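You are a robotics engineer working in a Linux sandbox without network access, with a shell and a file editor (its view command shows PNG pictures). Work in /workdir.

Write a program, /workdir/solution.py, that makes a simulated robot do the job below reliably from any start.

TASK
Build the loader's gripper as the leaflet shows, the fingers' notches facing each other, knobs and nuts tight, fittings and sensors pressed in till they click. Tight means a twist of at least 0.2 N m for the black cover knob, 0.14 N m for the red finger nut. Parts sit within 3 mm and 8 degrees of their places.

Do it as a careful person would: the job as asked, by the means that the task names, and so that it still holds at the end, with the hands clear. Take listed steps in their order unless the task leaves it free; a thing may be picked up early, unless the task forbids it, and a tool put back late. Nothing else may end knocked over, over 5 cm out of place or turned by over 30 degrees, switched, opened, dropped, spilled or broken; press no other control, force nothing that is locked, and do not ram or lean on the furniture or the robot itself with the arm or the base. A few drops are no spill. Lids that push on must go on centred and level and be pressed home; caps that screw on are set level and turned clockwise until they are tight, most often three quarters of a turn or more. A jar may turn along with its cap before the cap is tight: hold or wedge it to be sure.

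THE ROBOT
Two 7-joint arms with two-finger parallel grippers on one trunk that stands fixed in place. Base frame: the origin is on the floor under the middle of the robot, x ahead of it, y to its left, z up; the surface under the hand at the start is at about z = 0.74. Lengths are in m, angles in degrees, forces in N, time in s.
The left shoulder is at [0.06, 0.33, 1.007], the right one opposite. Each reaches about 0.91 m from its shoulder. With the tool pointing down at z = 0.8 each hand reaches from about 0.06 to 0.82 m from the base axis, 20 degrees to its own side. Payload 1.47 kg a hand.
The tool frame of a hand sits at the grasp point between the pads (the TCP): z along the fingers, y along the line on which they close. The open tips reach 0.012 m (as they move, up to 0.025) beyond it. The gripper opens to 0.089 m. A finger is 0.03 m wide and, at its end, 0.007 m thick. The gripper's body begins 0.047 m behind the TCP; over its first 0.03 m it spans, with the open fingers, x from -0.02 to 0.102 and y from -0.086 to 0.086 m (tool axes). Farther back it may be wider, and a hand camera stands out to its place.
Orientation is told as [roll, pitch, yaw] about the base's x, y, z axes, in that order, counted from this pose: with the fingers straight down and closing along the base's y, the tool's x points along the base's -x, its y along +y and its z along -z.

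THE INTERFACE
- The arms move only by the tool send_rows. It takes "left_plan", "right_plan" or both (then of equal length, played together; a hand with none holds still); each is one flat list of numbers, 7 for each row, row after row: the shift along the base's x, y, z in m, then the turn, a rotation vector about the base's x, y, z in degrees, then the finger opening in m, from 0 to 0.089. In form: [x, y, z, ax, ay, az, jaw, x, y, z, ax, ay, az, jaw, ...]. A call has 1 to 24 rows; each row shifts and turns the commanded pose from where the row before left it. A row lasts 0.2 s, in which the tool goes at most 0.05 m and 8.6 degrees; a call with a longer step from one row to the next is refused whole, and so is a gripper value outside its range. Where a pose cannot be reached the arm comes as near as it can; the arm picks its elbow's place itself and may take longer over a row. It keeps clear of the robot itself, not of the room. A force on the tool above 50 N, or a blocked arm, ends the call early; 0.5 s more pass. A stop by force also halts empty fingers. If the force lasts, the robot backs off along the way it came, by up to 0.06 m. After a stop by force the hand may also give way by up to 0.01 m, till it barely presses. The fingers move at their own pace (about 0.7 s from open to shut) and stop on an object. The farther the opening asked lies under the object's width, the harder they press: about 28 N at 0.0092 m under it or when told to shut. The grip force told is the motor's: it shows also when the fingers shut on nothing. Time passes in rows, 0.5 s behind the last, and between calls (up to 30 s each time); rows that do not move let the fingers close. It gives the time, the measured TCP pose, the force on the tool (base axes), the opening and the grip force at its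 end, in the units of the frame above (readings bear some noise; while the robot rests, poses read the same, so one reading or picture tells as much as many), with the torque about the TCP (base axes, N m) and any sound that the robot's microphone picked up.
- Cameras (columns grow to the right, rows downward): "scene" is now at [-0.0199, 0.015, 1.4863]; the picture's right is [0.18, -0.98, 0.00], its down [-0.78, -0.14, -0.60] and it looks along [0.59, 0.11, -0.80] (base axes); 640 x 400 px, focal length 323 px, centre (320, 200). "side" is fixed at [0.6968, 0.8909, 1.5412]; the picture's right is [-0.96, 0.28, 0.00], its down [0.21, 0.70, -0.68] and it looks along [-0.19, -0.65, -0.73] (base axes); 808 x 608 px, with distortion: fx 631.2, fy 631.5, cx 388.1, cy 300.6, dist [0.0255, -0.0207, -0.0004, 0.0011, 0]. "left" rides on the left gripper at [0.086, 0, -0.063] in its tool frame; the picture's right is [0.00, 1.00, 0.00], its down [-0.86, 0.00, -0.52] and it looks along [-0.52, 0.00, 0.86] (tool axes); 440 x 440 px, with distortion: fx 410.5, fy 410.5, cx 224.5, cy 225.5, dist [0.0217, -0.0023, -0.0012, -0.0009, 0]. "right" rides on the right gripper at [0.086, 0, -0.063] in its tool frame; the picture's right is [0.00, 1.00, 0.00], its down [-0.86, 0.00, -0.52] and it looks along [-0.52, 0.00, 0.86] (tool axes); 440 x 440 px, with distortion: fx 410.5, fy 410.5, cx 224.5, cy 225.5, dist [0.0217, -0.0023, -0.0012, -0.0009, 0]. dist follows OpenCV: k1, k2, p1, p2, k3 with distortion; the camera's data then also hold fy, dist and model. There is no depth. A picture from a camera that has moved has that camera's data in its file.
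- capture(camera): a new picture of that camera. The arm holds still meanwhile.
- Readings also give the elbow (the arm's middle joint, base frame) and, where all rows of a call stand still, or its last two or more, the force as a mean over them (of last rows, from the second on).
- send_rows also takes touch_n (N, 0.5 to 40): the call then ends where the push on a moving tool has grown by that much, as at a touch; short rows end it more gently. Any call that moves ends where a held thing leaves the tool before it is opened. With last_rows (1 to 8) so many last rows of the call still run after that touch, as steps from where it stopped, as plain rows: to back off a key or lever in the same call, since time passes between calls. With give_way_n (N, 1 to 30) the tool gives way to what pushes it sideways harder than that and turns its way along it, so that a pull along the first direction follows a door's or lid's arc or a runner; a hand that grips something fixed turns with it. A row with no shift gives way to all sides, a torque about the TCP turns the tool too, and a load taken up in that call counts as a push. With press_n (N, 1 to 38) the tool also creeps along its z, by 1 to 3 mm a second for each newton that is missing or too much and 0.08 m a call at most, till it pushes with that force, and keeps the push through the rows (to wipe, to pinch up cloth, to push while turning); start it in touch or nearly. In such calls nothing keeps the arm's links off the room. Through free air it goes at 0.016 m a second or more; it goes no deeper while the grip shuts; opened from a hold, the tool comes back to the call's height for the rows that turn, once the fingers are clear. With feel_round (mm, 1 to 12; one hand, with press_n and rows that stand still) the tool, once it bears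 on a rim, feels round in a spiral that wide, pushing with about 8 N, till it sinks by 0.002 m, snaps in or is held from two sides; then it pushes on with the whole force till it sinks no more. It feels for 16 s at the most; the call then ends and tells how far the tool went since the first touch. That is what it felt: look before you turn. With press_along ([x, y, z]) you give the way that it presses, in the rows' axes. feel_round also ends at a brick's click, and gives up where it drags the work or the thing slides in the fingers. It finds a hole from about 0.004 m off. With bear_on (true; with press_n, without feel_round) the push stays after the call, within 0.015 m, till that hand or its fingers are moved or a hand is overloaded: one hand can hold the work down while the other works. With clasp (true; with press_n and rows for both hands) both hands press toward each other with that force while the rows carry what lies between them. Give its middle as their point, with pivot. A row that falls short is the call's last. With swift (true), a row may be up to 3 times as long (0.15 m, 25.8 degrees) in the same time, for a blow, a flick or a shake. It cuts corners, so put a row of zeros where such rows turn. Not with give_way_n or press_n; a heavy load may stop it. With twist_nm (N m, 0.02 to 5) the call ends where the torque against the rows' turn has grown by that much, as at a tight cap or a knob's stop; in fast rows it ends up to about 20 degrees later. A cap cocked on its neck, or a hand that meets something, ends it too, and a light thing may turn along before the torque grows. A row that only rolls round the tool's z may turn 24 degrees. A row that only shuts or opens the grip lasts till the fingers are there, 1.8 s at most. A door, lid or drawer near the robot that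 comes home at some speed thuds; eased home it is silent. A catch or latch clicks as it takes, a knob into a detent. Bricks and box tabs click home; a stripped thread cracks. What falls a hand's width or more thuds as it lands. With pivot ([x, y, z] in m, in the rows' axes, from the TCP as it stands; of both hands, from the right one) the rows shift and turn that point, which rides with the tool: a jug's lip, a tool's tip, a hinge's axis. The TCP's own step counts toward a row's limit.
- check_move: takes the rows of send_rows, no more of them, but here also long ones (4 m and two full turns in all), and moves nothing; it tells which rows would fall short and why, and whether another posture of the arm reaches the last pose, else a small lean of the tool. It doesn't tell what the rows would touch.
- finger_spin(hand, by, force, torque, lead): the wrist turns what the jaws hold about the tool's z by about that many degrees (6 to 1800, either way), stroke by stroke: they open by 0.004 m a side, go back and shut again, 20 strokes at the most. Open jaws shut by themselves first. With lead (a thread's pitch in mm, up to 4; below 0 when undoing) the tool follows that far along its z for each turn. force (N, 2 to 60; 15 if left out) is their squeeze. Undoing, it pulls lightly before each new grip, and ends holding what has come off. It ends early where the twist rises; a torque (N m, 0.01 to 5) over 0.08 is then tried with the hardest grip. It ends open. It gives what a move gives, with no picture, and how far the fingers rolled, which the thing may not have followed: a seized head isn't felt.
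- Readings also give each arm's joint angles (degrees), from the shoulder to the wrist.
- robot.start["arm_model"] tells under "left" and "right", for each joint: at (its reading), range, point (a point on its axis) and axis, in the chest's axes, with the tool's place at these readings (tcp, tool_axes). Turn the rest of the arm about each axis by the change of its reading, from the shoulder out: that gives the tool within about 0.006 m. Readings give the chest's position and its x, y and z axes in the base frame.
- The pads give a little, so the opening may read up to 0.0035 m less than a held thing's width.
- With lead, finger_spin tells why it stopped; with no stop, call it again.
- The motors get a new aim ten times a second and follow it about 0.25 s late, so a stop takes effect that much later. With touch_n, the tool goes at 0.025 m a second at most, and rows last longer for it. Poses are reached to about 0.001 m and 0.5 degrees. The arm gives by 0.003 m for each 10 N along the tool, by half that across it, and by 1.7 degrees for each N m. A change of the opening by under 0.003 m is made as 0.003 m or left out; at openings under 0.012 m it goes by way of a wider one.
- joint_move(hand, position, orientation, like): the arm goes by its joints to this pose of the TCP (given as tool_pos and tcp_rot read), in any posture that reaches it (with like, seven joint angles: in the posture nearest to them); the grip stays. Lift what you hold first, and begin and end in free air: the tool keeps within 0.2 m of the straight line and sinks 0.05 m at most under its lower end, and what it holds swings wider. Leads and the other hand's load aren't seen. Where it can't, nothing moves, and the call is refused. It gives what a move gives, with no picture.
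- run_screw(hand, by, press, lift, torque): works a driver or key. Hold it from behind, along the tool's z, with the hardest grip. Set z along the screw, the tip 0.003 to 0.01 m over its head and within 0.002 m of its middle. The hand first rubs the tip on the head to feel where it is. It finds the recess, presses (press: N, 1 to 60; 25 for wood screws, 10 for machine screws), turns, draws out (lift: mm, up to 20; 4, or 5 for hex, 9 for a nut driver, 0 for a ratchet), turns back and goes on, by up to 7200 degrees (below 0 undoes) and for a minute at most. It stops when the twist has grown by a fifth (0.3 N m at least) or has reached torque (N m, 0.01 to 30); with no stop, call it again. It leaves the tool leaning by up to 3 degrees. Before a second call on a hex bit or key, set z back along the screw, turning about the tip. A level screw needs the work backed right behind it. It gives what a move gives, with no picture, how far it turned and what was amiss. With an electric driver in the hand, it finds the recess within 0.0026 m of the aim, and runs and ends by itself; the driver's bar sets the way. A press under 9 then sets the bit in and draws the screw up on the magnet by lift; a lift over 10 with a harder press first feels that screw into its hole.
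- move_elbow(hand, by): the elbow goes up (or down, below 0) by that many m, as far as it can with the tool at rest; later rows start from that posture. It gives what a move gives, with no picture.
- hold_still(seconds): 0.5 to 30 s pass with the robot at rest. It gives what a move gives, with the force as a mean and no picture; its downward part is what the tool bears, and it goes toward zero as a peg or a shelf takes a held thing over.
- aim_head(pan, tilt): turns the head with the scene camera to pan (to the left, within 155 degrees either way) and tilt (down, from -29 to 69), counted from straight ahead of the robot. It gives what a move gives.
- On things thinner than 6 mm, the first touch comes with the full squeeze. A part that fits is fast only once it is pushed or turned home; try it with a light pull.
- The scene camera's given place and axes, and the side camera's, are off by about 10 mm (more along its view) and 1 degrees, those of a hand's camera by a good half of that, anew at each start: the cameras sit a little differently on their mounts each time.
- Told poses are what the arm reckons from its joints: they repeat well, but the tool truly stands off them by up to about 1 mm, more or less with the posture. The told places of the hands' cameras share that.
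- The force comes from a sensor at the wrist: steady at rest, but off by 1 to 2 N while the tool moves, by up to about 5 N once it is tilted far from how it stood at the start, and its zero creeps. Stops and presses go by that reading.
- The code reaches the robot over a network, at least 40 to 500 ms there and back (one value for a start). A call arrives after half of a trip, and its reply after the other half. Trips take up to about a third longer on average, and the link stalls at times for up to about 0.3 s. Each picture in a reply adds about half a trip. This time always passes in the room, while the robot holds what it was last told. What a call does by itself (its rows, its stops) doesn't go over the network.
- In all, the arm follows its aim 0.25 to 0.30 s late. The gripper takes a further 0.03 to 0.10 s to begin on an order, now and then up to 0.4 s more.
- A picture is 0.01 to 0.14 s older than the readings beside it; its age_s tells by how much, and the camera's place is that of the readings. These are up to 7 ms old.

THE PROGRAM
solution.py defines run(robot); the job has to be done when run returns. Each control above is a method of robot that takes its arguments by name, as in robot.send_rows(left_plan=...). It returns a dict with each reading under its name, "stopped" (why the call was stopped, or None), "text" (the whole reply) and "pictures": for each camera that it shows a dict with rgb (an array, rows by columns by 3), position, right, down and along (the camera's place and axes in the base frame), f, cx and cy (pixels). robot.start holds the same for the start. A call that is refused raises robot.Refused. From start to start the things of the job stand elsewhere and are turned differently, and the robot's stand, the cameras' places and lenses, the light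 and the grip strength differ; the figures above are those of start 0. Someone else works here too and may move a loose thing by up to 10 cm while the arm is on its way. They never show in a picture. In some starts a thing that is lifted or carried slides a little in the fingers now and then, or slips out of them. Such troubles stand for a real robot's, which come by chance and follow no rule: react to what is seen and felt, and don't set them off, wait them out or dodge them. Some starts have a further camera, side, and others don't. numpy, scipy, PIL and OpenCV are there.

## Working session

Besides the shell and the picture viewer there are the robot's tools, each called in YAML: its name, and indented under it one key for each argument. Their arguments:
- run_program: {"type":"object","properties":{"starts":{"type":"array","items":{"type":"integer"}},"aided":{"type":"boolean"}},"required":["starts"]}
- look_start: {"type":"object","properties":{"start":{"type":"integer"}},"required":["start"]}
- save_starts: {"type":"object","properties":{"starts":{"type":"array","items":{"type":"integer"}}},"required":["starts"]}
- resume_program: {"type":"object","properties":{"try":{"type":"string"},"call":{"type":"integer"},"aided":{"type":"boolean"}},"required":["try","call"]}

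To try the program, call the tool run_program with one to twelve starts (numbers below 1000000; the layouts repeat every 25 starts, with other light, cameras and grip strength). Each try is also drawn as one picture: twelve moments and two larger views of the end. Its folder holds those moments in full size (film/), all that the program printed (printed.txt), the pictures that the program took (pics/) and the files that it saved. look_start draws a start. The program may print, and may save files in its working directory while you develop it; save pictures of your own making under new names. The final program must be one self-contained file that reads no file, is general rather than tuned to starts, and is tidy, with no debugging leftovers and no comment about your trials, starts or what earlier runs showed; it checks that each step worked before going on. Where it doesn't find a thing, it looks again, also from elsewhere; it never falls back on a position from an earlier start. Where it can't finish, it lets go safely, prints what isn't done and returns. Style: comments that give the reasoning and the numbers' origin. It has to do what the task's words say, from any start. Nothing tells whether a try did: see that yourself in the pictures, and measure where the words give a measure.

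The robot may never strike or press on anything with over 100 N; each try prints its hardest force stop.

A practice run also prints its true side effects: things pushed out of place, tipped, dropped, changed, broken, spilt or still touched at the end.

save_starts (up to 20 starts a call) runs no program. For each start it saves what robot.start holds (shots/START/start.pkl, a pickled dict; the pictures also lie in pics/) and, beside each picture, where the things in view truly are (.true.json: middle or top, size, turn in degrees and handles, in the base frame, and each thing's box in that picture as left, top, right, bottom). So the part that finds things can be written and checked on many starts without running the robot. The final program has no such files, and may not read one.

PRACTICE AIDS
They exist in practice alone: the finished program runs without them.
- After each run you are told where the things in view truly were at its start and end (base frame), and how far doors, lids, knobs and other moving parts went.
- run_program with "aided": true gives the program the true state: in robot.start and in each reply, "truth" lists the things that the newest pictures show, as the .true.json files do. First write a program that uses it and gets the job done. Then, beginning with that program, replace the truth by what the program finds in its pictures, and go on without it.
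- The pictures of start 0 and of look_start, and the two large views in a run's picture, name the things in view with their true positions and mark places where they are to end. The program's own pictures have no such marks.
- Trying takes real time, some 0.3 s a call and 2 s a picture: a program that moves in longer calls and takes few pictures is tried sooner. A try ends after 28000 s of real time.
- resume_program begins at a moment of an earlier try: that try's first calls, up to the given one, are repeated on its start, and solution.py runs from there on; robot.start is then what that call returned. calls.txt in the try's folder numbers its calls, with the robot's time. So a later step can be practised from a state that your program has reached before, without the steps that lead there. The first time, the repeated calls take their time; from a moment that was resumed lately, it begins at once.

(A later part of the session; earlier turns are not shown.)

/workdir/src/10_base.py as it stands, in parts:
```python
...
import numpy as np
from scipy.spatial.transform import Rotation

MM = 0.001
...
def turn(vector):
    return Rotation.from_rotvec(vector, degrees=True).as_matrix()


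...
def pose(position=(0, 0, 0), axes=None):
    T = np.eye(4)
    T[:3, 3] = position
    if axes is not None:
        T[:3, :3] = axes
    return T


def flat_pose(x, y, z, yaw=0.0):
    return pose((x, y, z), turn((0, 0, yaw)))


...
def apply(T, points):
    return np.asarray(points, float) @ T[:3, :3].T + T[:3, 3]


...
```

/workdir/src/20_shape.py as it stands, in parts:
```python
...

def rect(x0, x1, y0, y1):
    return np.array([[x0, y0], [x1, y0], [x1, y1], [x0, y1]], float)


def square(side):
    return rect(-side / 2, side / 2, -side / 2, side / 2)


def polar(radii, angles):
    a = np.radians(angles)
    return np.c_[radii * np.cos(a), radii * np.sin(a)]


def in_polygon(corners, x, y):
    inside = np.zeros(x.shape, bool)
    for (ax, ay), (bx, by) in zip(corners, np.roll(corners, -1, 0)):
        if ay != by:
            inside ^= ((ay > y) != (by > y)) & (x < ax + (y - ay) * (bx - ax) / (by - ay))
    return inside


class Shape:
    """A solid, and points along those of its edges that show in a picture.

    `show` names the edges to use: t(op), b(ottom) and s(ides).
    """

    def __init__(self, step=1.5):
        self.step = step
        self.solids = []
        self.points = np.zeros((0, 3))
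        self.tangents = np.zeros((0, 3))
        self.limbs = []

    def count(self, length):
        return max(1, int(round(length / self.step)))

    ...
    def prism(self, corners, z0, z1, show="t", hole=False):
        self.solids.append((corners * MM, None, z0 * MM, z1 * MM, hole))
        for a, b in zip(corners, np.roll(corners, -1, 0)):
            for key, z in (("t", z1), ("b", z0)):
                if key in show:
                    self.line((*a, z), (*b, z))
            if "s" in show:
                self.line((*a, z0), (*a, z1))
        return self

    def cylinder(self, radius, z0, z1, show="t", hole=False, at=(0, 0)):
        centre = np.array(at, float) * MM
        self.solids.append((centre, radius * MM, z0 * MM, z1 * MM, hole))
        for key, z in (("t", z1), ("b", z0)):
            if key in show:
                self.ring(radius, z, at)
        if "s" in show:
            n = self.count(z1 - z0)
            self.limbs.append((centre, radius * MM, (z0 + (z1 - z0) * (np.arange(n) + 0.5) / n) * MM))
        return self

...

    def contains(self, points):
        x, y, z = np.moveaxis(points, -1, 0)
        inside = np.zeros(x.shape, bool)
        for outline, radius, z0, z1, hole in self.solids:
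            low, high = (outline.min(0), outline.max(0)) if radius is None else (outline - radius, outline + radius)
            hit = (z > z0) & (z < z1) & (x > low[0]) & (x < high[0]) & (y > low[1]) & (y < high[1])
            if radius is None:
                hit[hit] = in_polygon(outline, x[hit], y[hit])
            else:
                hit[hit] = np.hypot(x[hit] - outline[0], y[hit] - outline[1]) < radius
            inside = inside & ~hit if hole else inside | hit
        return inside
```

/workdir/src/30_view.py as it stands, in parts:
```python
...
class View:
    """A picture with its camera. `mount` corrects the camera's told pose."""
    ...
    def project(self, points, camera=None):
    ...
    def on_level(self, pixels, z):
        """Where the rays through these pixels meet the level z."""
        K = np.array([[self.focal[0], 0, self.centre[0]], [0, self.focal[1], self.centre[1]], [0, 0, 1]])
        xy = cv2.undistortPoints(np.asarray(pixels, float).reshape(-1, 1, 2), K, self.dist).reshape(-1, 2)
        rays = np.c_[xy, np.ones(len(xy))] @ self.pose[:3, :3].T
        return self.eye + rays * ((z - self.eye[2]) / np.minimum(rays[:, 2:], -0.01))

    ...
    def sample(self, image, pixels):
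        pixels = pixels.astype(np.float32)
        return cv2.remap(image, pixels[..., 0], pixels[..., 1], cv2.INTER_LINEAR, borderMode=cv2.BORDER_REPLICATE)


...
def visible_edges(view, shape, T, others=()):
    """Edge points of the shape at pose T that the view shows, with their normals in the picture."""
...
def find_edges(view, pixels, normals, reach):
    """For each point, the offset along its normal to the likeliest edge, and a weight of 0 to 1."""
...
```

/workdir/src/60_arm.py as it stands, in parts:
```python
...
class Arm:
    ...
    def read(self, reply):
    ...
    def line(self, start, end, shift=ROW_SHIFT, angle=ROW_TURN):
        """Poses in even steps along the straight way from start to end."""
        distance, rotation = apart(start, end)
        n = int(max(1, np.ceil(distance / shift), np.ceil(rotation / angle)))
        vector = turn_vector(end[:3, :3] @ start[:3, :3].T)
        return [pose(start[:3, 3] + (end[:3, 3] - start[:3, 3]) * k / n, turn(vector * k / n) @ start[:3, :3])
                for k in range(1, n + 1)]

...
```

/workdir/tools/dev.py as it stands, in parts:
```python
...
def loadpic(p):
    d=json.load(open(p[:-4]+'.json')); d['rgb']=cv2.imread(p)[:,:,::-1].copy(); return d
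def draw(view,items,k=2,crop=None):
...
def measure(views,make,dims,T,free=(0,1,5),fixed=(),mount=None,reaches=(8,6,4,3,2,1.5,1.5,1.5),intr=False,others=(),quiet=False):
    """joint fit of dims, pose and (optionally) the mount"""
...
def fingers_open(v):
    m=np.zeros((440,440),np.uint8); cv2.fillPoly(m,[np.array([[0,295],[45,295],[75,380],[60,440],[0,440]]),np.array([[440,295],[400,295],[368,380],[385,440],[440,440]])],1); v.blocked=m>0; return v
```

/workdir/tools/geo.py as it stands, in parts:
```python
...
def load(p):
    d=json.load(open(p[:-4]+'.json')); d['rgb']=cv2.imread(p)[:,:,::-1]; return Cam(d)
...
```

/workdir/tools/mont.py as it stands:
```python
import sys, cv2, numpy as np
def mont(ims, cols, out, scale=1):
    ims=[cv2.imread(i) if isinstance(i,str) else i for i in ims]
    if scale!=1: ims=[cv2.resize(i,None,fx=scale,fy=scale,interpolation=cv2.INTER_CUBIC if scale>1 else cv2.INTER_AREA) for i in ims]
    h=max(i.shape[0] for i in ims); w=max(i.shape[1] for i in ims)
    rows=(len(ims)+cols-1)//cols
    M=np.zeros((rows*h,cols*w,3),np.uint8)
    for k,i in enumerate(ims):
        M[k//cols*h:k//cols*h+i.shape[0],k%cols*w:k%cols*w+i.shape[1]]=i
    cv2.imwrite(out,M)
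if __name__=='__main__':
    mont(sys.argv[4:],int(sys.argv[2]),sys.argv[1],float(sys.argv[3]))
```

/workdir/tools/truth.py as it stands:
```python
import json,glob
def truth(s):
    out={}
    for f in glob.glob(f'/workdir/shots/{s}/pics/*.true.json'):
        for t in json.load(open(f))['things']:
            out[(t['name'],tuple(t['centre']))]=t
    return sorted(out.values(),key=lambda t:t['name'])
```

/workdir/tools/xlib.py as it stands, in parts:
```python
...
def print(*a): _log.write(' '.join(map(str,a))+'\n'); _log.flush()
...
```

View /workdir/v/a.png

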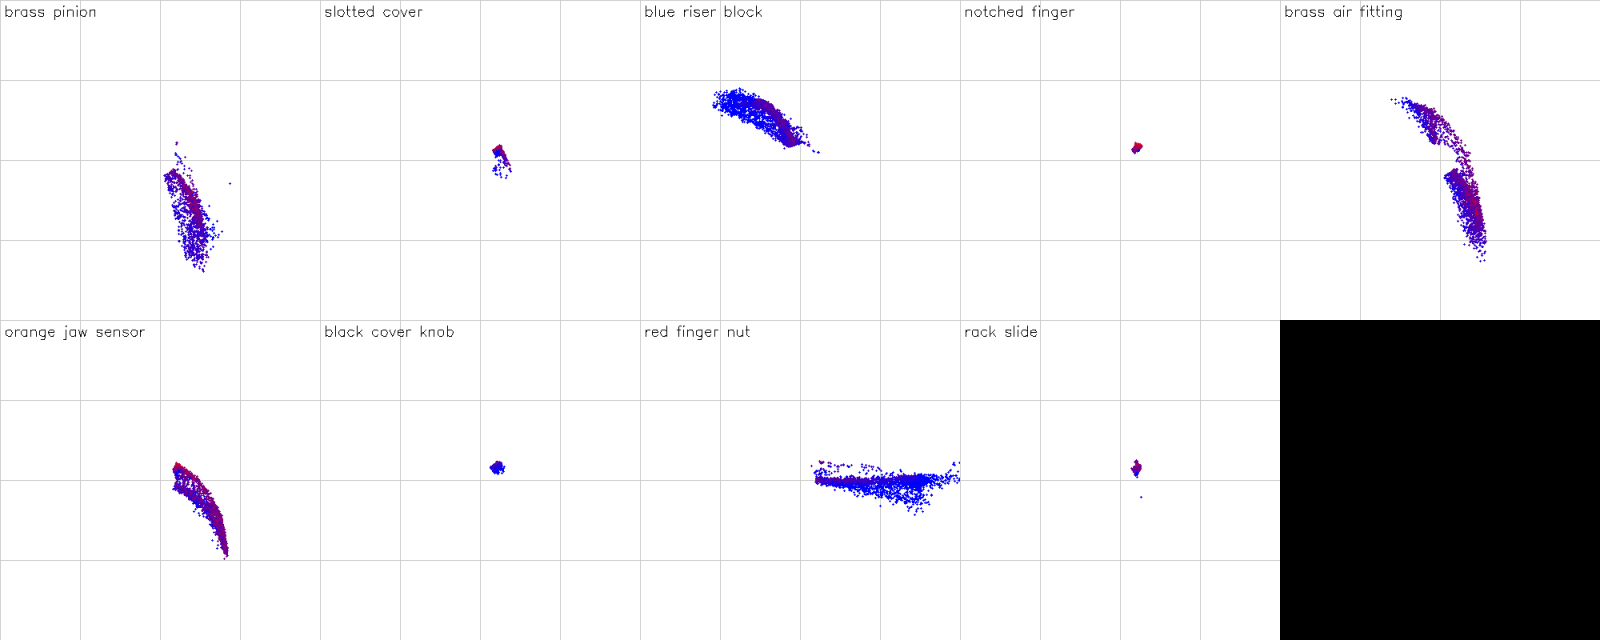

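```bash
cd /workdir && python3 - <<'EOF'
import re
s=open('src/20_shape.py').read()
s=s.replace('''        self.solids = []
''','''        self.colour = "light"
        self.solids = []
''')
s=s.replace('''    def count(self, length):''','''    def paint(self, colour):
        """Sets the colour of the solids that follow."""
        self.colour = colour
        return self

    def count(self, length):''')
s=s.replace("self.solids.append((corners * MM, None, z0 * MM, z1 * MM, hole))","self.solids.append(Solid(corners * MM, None, z0 * MM, z1 * MM, None if hole else self.colour))")
s=s.replace("self.solids.append((centre, radius * MM, z0 * MM, z1 * MM, hole))","self.solids.append(Solid(centre, radius * MM, z0 * MM, z1 * MM, None if hole else self.colour))")
s=s.replace('''class Shape:''','''class Solid:
    """A prism (corners) or a cylinder (centre and radius) along z; without a colour, a hole."""

    def __init__(self, outline, radius, z0, z1, colour):
        self.outline, self.radius, self.colour = outline, radius, colour
        low, high = (outline.min(0), outline.max(0)) if radius is None else (outline - radius, outline + radius)
        self.low, self.high = np.r_[low, z0], np.r_[high, z1]

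    def contains(self, points):
        x, y, z = np.moveaxis(points, -1, 0)
        (x0, y0, z0), (x1, y1, z1) = self.low, self.high
        hit = (z > z0) & (z < z1) & (x > x0) & (x < x1) & (y > y0) & (y < y1)
        if self.radius is None:
            hit[hit] = in_polygon(self.outline, x[hit], y[hit])
        else:
            hit[hit] = np.hypot(x[hit] - self.outline[0], y[hit] - self.outline[1]) < self.radius
        return hit


class Shape:''')
s=s[:s.rindex('    def contains(self, points):')]+'''    def contains(self, points):
        inside = np.zeros(points.shape[:-1], bool)
        for solid in self.solids:
            inside = inside | solid.contains(points) if solid.colour else inside & ~solid.contains(points)
        return inside

    def bounds(self):
        solids = [solid for solid in self.solids if solid.colour]
        return np.array([np.min([s.low for s in solids], 0), np.max([s.high for s in solids], 0)])

    def skin(self, step):
        """Points of a grid that lie just under the surface, and their colours."""
        spans = [np.linspace(a + 0.1 * MM, b - 0.1 * MM, int((b - a) / step) + 2) for a, b in self.bounds().T]
        grid = np.stack(np.meshgrid(*spans, indexing="ij"), -1)
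        inside = self.contains(grid)
        points = grid[inside & ~ndimage.binary_erosion(inside)]
        colours = np.zeros(len(points), int)
        for solid in self.solids:
            if solid.colour:
                colours[solid.contains(points)] = COLOURS.index(solid.colour)
        return points, colours
'''
s=s.replace('''def rect(x0''','''COLOURS = ("none", "any", "mat", "grey", "light", "dark", "red", "orange", "brass", "blue", "wood")


def rect(x0''',1)
open('src/20_shape.py','w').write(s)
s=open('src/10_base.py').read()
s=s.replace("from scipy.spatial","from scipy import ndimage\nfrom scipy.spatial")
open('src/10_base.py','w').write(s)
EOF
cat > /tmp/fitdims.py <<'EOF'
exec(open('/workdir/tools/dev.py').read())
mount=pickle.load(open('/tmp/body.pkl','rb'))[2]
def V(ns,h='left',m=mount): return [fingers_open(View(loadpic(f'runs/005_start0/pics/{n:03d}_{h}.png'),m)) for n in ns]
def lying(x,y,h,yaw,mid): return flat_pose(x,y,.74+h,yaw)@pose((0,0,0),turn((0,90,0)))@pose((0,0,-mid))
def fitting(d):
    s=Shape(.8).cylinder(d.pr,0,d.pl,'bs').prism(polar(d.hr,np.arange(6)*60+30),d.pl,d.hl,'tbs').cylinder(d.br,d.hl,d.bl,'ts'); return s
vs=V([148,157,162]);
for v in vs: print(v.on_level([[220,220]],.748))
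import sys; sys.path.insert(0,'tools')
from truth import truth
for t in truth(0): print(t['name'],t['centre'],t['yaw'])
ims=[cv2.getRectSubPix(cv2.resize(v.rgb[:,:,::-1],None,fx=3,fy=3,interpolation=cv2.INTER_CUBIC),(450,450),(660,660)) for v in V([144,153,162])+V([169,174,178],'right',None)+V([60,65,70])]
mont(ims,5,'v/a.png',.75)
EOF
python3 /tmp/fitdims.py
```

```text
[[0.707 0.132 0.748]]
[[0.708 0.133 0.748]]
[[0.694 0.312 0.748]]
black cover knob [0.413, 0.458, 0.748] -86.0
black cover knob [0.383, 0.226, 0.748] -36.0
blue riser block [0.708, 0.131, 0.746] 164.0
blue riser block [0.842, -0.212, 0.746] -115.0
brass air fitting [0.695, 0.313, 0.748] 27.0
brass air fitting [0.757, 0.082, 0.748] -164.0
brass pinion [0.397, 0.164, 0.754] -151.0
notched finger [0.432, 0.309, 0.747] 8.0
notched finger [0.551, -0.307, 0.747] -112.0
orange jaw sensor [0.467, 0.173, 0.748] 57.0
orange jaw sensor [0.591, -0.047, 0.748] -92.0
rack slide [0.422, 0.56, 0.767] 14.0
rack slide [0.554, 0.594, 0.767] -180.0
red finger nut [0.365, -0.057, 0.748] 44.0
red finger nut [0.547, -0.16, 0.748] 23.0
slotted cover [0.666, 0.477, 0.757] -81.0
```

View /workdir/v/a.png

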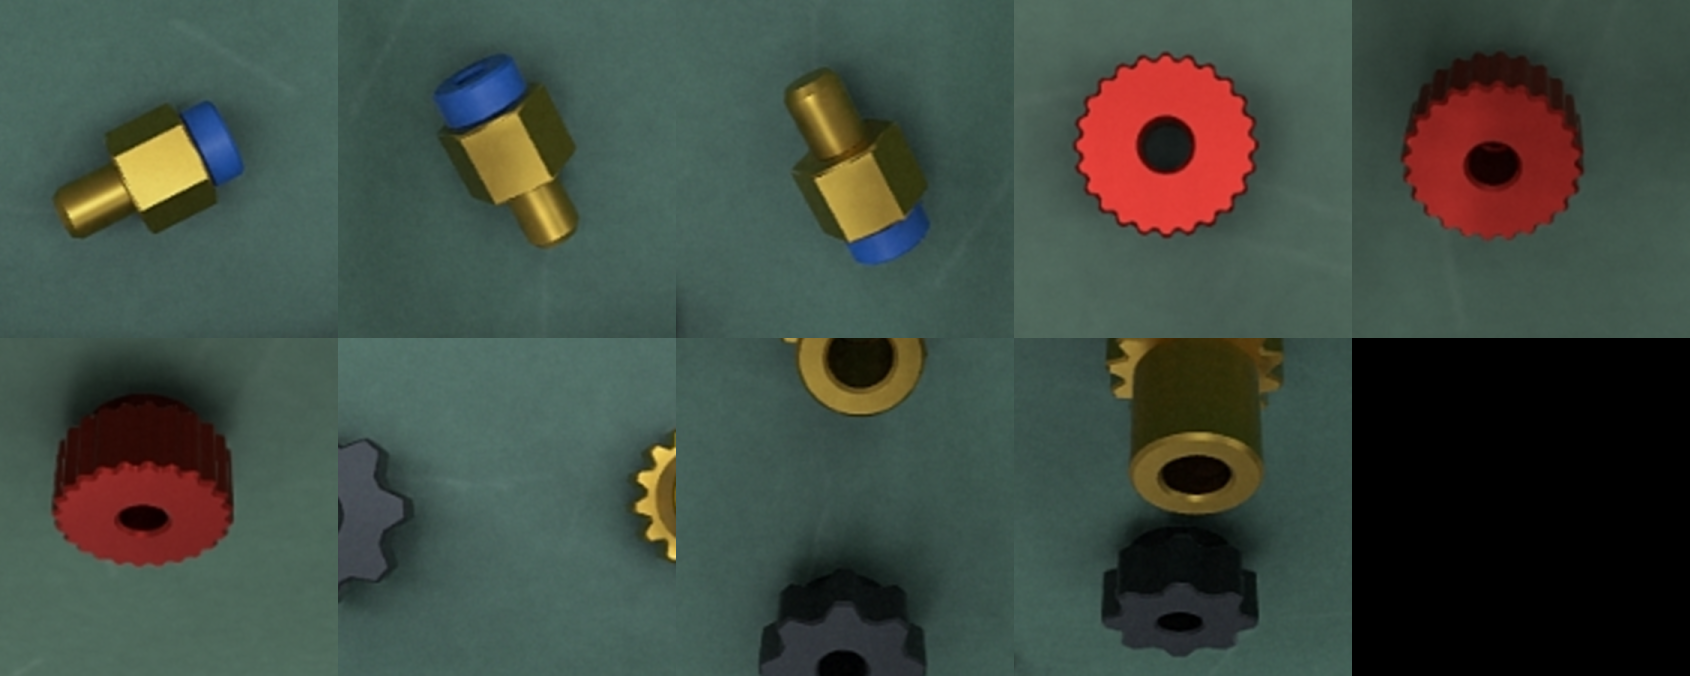

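```bash
cd /workdir && cat > /tmp/fitdims.py <<'EOF'
exec(open('/workdir/tools/dev.py').read())
mount=pickle.load(open('/tmp/body.pkl','rb'))[2]
Z=.7394
def V(ns,h='left',m=mount): return [fingers_open(View(loadpic(f'runs/005_start0/pics/{n:03d}_{h}.png'),m)) for n in ns]
def lying(x,y,h,yaw,mid): return flat_pose(x,y,Z+h,yaw)@pose((0,0,0),turn((0,90,0)))@pose((0,0,-mid))
def toothed(n,r0,r1,a0,a1):
    p=360/n; return polar(np.tile([r0,r1,r1,r0],n),(np.arange(n)[:,None]*p+np.array([-a0,-a1,a1,a0])*p).ravel())
ims=[]
def show(vs,s,T,k=3,crop=330): ims.extend(draw(v,[(s,T)],k,crop) for v in vs)
def best(vs,make,d,Ts,**k):
    sc=[]
    for T in Ts:
        _,T2,_,s=measure(vs,make,d,T,fixed=tuple(d),quiet=True,**{a:b for a,b in k.items() if a!='fixed'}); t=0
        for v in vs:
            _,_,px,n=visible_edges(v,s,T2); o,w=find_edges(v,px,n,2); t+=(w*(abs(o)<1)).mean()
        sc.append((t,len(sc),T2))
    return measure(vs,make,d,max(sc)[2],**{**k,'reaches':(4,3,2,2,1.5,1.5,1.5)})
def fitting(d): return Shape(.8).cylinder(d.pr,1.2,d.pl,'s').cylinder(d.pr-.9,0,1.2,'b').prism(polar(d.hr,np.arange(6)*60+30),d.pl,d.hl,'tbs').cylinder(d.br,d.hl,d.bl,'ts')
vs=V([144,153,162]); d,T,_,s=best(vs,fitting,dict(pr=4.8,pl=12,hr=9.2,hl=25,br=7,bl=31),[lying(.695,.313,.008,27+a,.0155) for a in (90,-90)],free=(0,1,2,3)); show(vs,s,T)
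def sensor(d): return Shape(.8).cylinder(d.pr,1.2,d.pl,'s').cylinder(d.pr-.9,0,1.2,'b').cylinder(d.r,d.pl,d.hl,'tbs').cylinder(d.br,d.hl,d.bl,'ts')
vs=V([104,109,114,118,123]); d,T,_,s=best(vs,sensor,dict(pr=6,pl=12,r=8.5,hl=36,br=5.5,bl=43),[lying(.467,.173,.0085,57+180,.0215)],free=(0,1,2,3)); show(vs[:2],s,T,2.5)
def knob(d): return Shape(.8).cylinder(d.sr,0,d.z0,'bs').prism(toothed(8,d.r0,d.r1,d.a0/20,d.a1/20),d.z0,d.h,'t').cylinder(d.b,0,d.h+.01,'t',hole=True)
vs=V([60,65,70,75,80]); d,T,_,s=best(vs,knob,dict(sr=10.4,z0=5,r0=12.1,r1=14.8,a0=7,a1=2,h=16,b=4.2),[flat_pose(.383,.226,Z,a) for a in range(0,45,9)],fixed=('z0',)); show(vs[:3],s,T)
def pinion(d): return Shape(.8).prism(toothed(14,d.r0,d.r1,d.a0/20,d.a1/20),0,d.h0,'t').cylinder(d.r,d.h0,d.h,'ts').cylinder(d.b,0,d.h+.01,'t',hole=True)
d,T,_,s=best(vs,pinion,dict(r0=9,r1=11.6,a0=7,a1=2,h0=11.3,r=8.4,h=28,b=4.5),[flat_pose(.397,.164,Z,a) for a in range(0,25,5)]); show(vs[:2],s,T)
def nut(d): return Shape(.8).cylinder(d.sr,0,d.z0,'bs').cylinder(d.r,d.z0,d.h,'ts').cylinder(d.b,0,d.h+.01,'t',hole=True)
vs=V([169,174,178,183],'right',None)
d0=dict(sr=9.5,z0=4,r=11.5,h=16,b=3.6)
for v in vs[:3]:
    d,T,_,s=measure([v],nut,d0,flat_pose(.547,-.16,Z,0),free=(0,1),fixed=tuple(d0),reaches=(15,15,10,8,5,3),quiet=True)
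    d,T,_,s=measure([v],nut,d0,T,free=(0,1),fixed=('h','z0'),reaches=(3,3,2,2)); show([v],s,T)
def riser(d): return Shape(.8).prism(square(d.w),0,d.h,'tbs').prism(square(d.b),-.01,d.h+.01,'t',hole=True)
vs=V([148,157,166]); d,T,_,s=best(vs,riser,dict(w=25.3,h=12,b=15.4),[flat_pose(.708,.131,Z,164)]); show(vs[:2],s,T)
mont(ims,5,'v/a.png')
def finger(d): return Shape(.8).prism(np.array([[d.b,d.w],[d.t,d.w],[d.t,d.tw],[d.n,0],[d.t,-d.tw],[d.t,-d.w],[d.b,-d.w]]),0,d.h,'t').prism(square(d.s),-.01,d.h+.01,'t',hole=True)
vs=V([85,90,94,99,104]); 
EOF
python3 /tmp/fitdims.py
```

```text
{'pr': 4.68, 'pl': 12.22, 'hr': 9.47, 'hl': 24.74, 'br': 6.78, 'bl': 30.83}
pose [687.938 326.396 747.527] -63.0 rms 0.33
{'pr': 5.97, 'pl': 12.11, 'r': 8.49, 'hl': 35.97, 'br': 5.54, 'bl': 42.34}
pose [479.335 191.155 747.963] -123.0 rms 0.41/tmp/fitdims.py:15: RuntimeWarning: Mean of empty slice.
  _,_,px,n=visible_edges(v,s,T2); o,w=find_edges(v,px,n,2); t+=(w*(abs(o)<1)).mean()
numpy/_core/_methods.py:144: RuntimeWarning: invalid value encountered in scalar divide
  ret = ret.dtype.type(ret / rcount)
Traceback (most recent call last):
  File "/tmp/fitdims.py", line 21, in <module>
    vs=V([104,109,114,118,123]); d,T,_,s=best(vs,sensor,dict(pr=6,pl=12,r=8.5,hl=36,br=5.5,bl=43),[lying(.467,.173,.0085,57+180,.0215)],free=(0,1,2,3)); show(vs[:2],s,T,2.5)
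                                                                                                                                                         ~~~~^^^^^^^^^^^^^^^^
  File "/tmp/fitdims.py", line 9, in show
    def show(vs,s,T,k=3,crop=330): ims.extend(draw(v,[(s,T)],k,crop) for v in vs)
                                   ~~~~~~~~~~^^^^^^^^^^^^^^^^^^^^^^^^^^^^^^^^^^^^
  File "/tmp/fitdims.py", line 9, in <genexpr>
    def show(vs,s,T,k=3,crop=330): ims.extend(draw(v,[(s,T)],k,crop) for v in vs)
                                              ~~~~^^^^^^^^^^^^^^^^^^
  File "<string>", line 14, in draw
ValueError: zero-size array to reduction operation minimum which has no identity
```

```bash
cd /workdir && sed -i 's/V(\[104,109,114,118,123\])/V([109,114,118,123,128])/' /tmp/fitdims.py && cat >> /tmp/fitdims.py <<'EOF'
def finger(d): return Shape(.8).prism(np.array([[d.b,d.w],[d.t,d.w],[d.t,d.w-.8],[d.n,0],[d.t,.8-d.w],[d.t,-d.w],[d.b,-d.w]]),0,d.h,'t').prism(square(d.s),-.01,d.h+.01,'t',hole=True)
d,T,_,s=best(vs,finger,dict(b=13.7,w=19.8,t=-38.5,n=-19.75,h=14,s=15.06),[flat_pose(.432,.309,Z,8)@pose((.012,0,0))])
def rack(d):
    s=Shape(.8).prism(rect(-d.bx,d.bx,-d.by,d.by),0,d.h,'t').prism(rect(d.e,-d.bx,d.t,d.by),0,d.h,'')
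    s.line((d.e,d.by,d.h),(-d.bx,d.by,d.h)).line((d.e,d.by,d.h),(d.e,d.t,d.h))
    return s.prism(rect(-d.cx,d.cx,-d.cy,d.cy),d.h,d.ch,'t').prism(square(d.p),d.ch,d.ph,'ts').cylinder(d.r,d.ph,d.sh-1,'s').cylinder(d.r-1,d.sh-1,d.sh,'t')
vs=V([40,45,50,55]); d,T,_,s=best(vs,rack,dict(bx=13.6,by=22.65,h=11.3,e=-87.7,t=12.35,cx=10.7,cy=11.1,ch=19.5,p=13.54,ph=44.5,r=3,sh=55),[flat_pose(.422,.56,Z,14)@pose((.038,0,0))],fixed=('t',))
mont(ims+[draw(vs[0],[(s,T)],1.2,330)],5,'v/a.png')
v=vs[0]; g=np.stack(np.meshgrid(np.arange(-92,18,.07),np.arange(26,4,-.07)),-1); px=v.project(apply(T,np.concatenate([g,np.full(g.shape[:2]+(1,),d['h'])],-1)*MM)); im=v.sample(v.rgb,px)
row=im[int((26-11.2)/.07)].mean(1); x=g[0,:,0]; k=(x<-15)&(x>-86)
for p in (4.6,4.65,4.69,4.712,4.75,4.8): c=((row[k]-row[k].mean())*np.exp(2j*np.pi*x[k]/p)).mean(); print(p,abs(c).round(1),(np.angle(c)/2/np.pi*p).round(2))
a=cv2.imread('v/a.png'); b=np.zeros((im.shape[0],a.shape[1],3),np.uint8); b[:,:im.shape[1]]=im[:,:,::-1]; cv2.imwrite('v/a.png',np.r_[a,b])
EOF
python3 /tmp/fitdims.py
```

```text
{'pr': 4.68, 'pl': 12.22, 'hr': 9.47, 'hl': 24.74, 'br': 6.78, 'bl': 30.83}
pose [687.938 326.396 747.527] -63.0 rms 0.33
{'pr': 5.97, 'pl': 12.16, 'r': 8.49, 'hl': 36.0, 'br': 5.53, 'bl': 42.29}
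pose [479.338 191.126 747.974] -123.0 rms 0.41
{'sr': 9.93, 'z0': 5.0, 'r0': 12.08, 'r1': 15.01, 'a0': 7.57, 'a1': 2.53, 'h': 15.59, 'b': 4.22}
pose [382.95 225.49 739.4 ] 14.52 rms 0.36
{'r0': 8.1, 'r1': 11.59, 'a0': 15.47, 'a1': 2.75, 'h0': 11.19, 'r': 8.44, 'h': 27.6, 'b': 4.29}
pose [396.885 163.336 739.4  ] 6.58 rms 0.4
{'sr': 9.5, 'z0': 4.0, 'r': 11.29, 'h': 16.0, 'b': 4.1}
pose [ 545.675 -159.932  739.4  ] 0.0 rms 0.62
{'sr': 8.57, 'z0': 4.0, 'r': 10.99, 'h': 16.0, 'b': 4.32}
pose [ 545.888 -161.308  739.4  ] 0.0 rms 0.66
{'sr': 9.2, 'z0': 4.0, 'r': 12.12, 'h': 16.0, 'b': 3.1}
pose [ 553.933 -167.574  739.4  ] 0.0 rms 0.39
{'w': 25.31, 'h': 11.45, 'b': 15.48}
pose [708.089 130.334 739.4  ] 164.09 rms 0.32
{'b': 13.69, 'w': 19.76, 't': -38.65, 'n': -19.75, 'h': 14.04, 's': 15.07}
pose [444.342 310.406 739.4  ] 8.35 rms 0.26
{'bx': 13.58, 'by': 22.67, 'h': 11.32, 'e': -87.69, 't': 12.35, 'cx': 10.66, 'cy': 11.09, 'ch': 19.48, 'p': 13.51, 'ph': 44.46, 'r': 2.97, 'sh': 54.92}
pose [457.562 569.038 739.4  ] 14.18 rms 0.29
4.6 6.5 -1.8
4.65 1.5 -1.87
4.69 5.4 1.83
4.712 9.2 2.01
4.75 16.2 -2.36
4.8 25.7 -1.87
```

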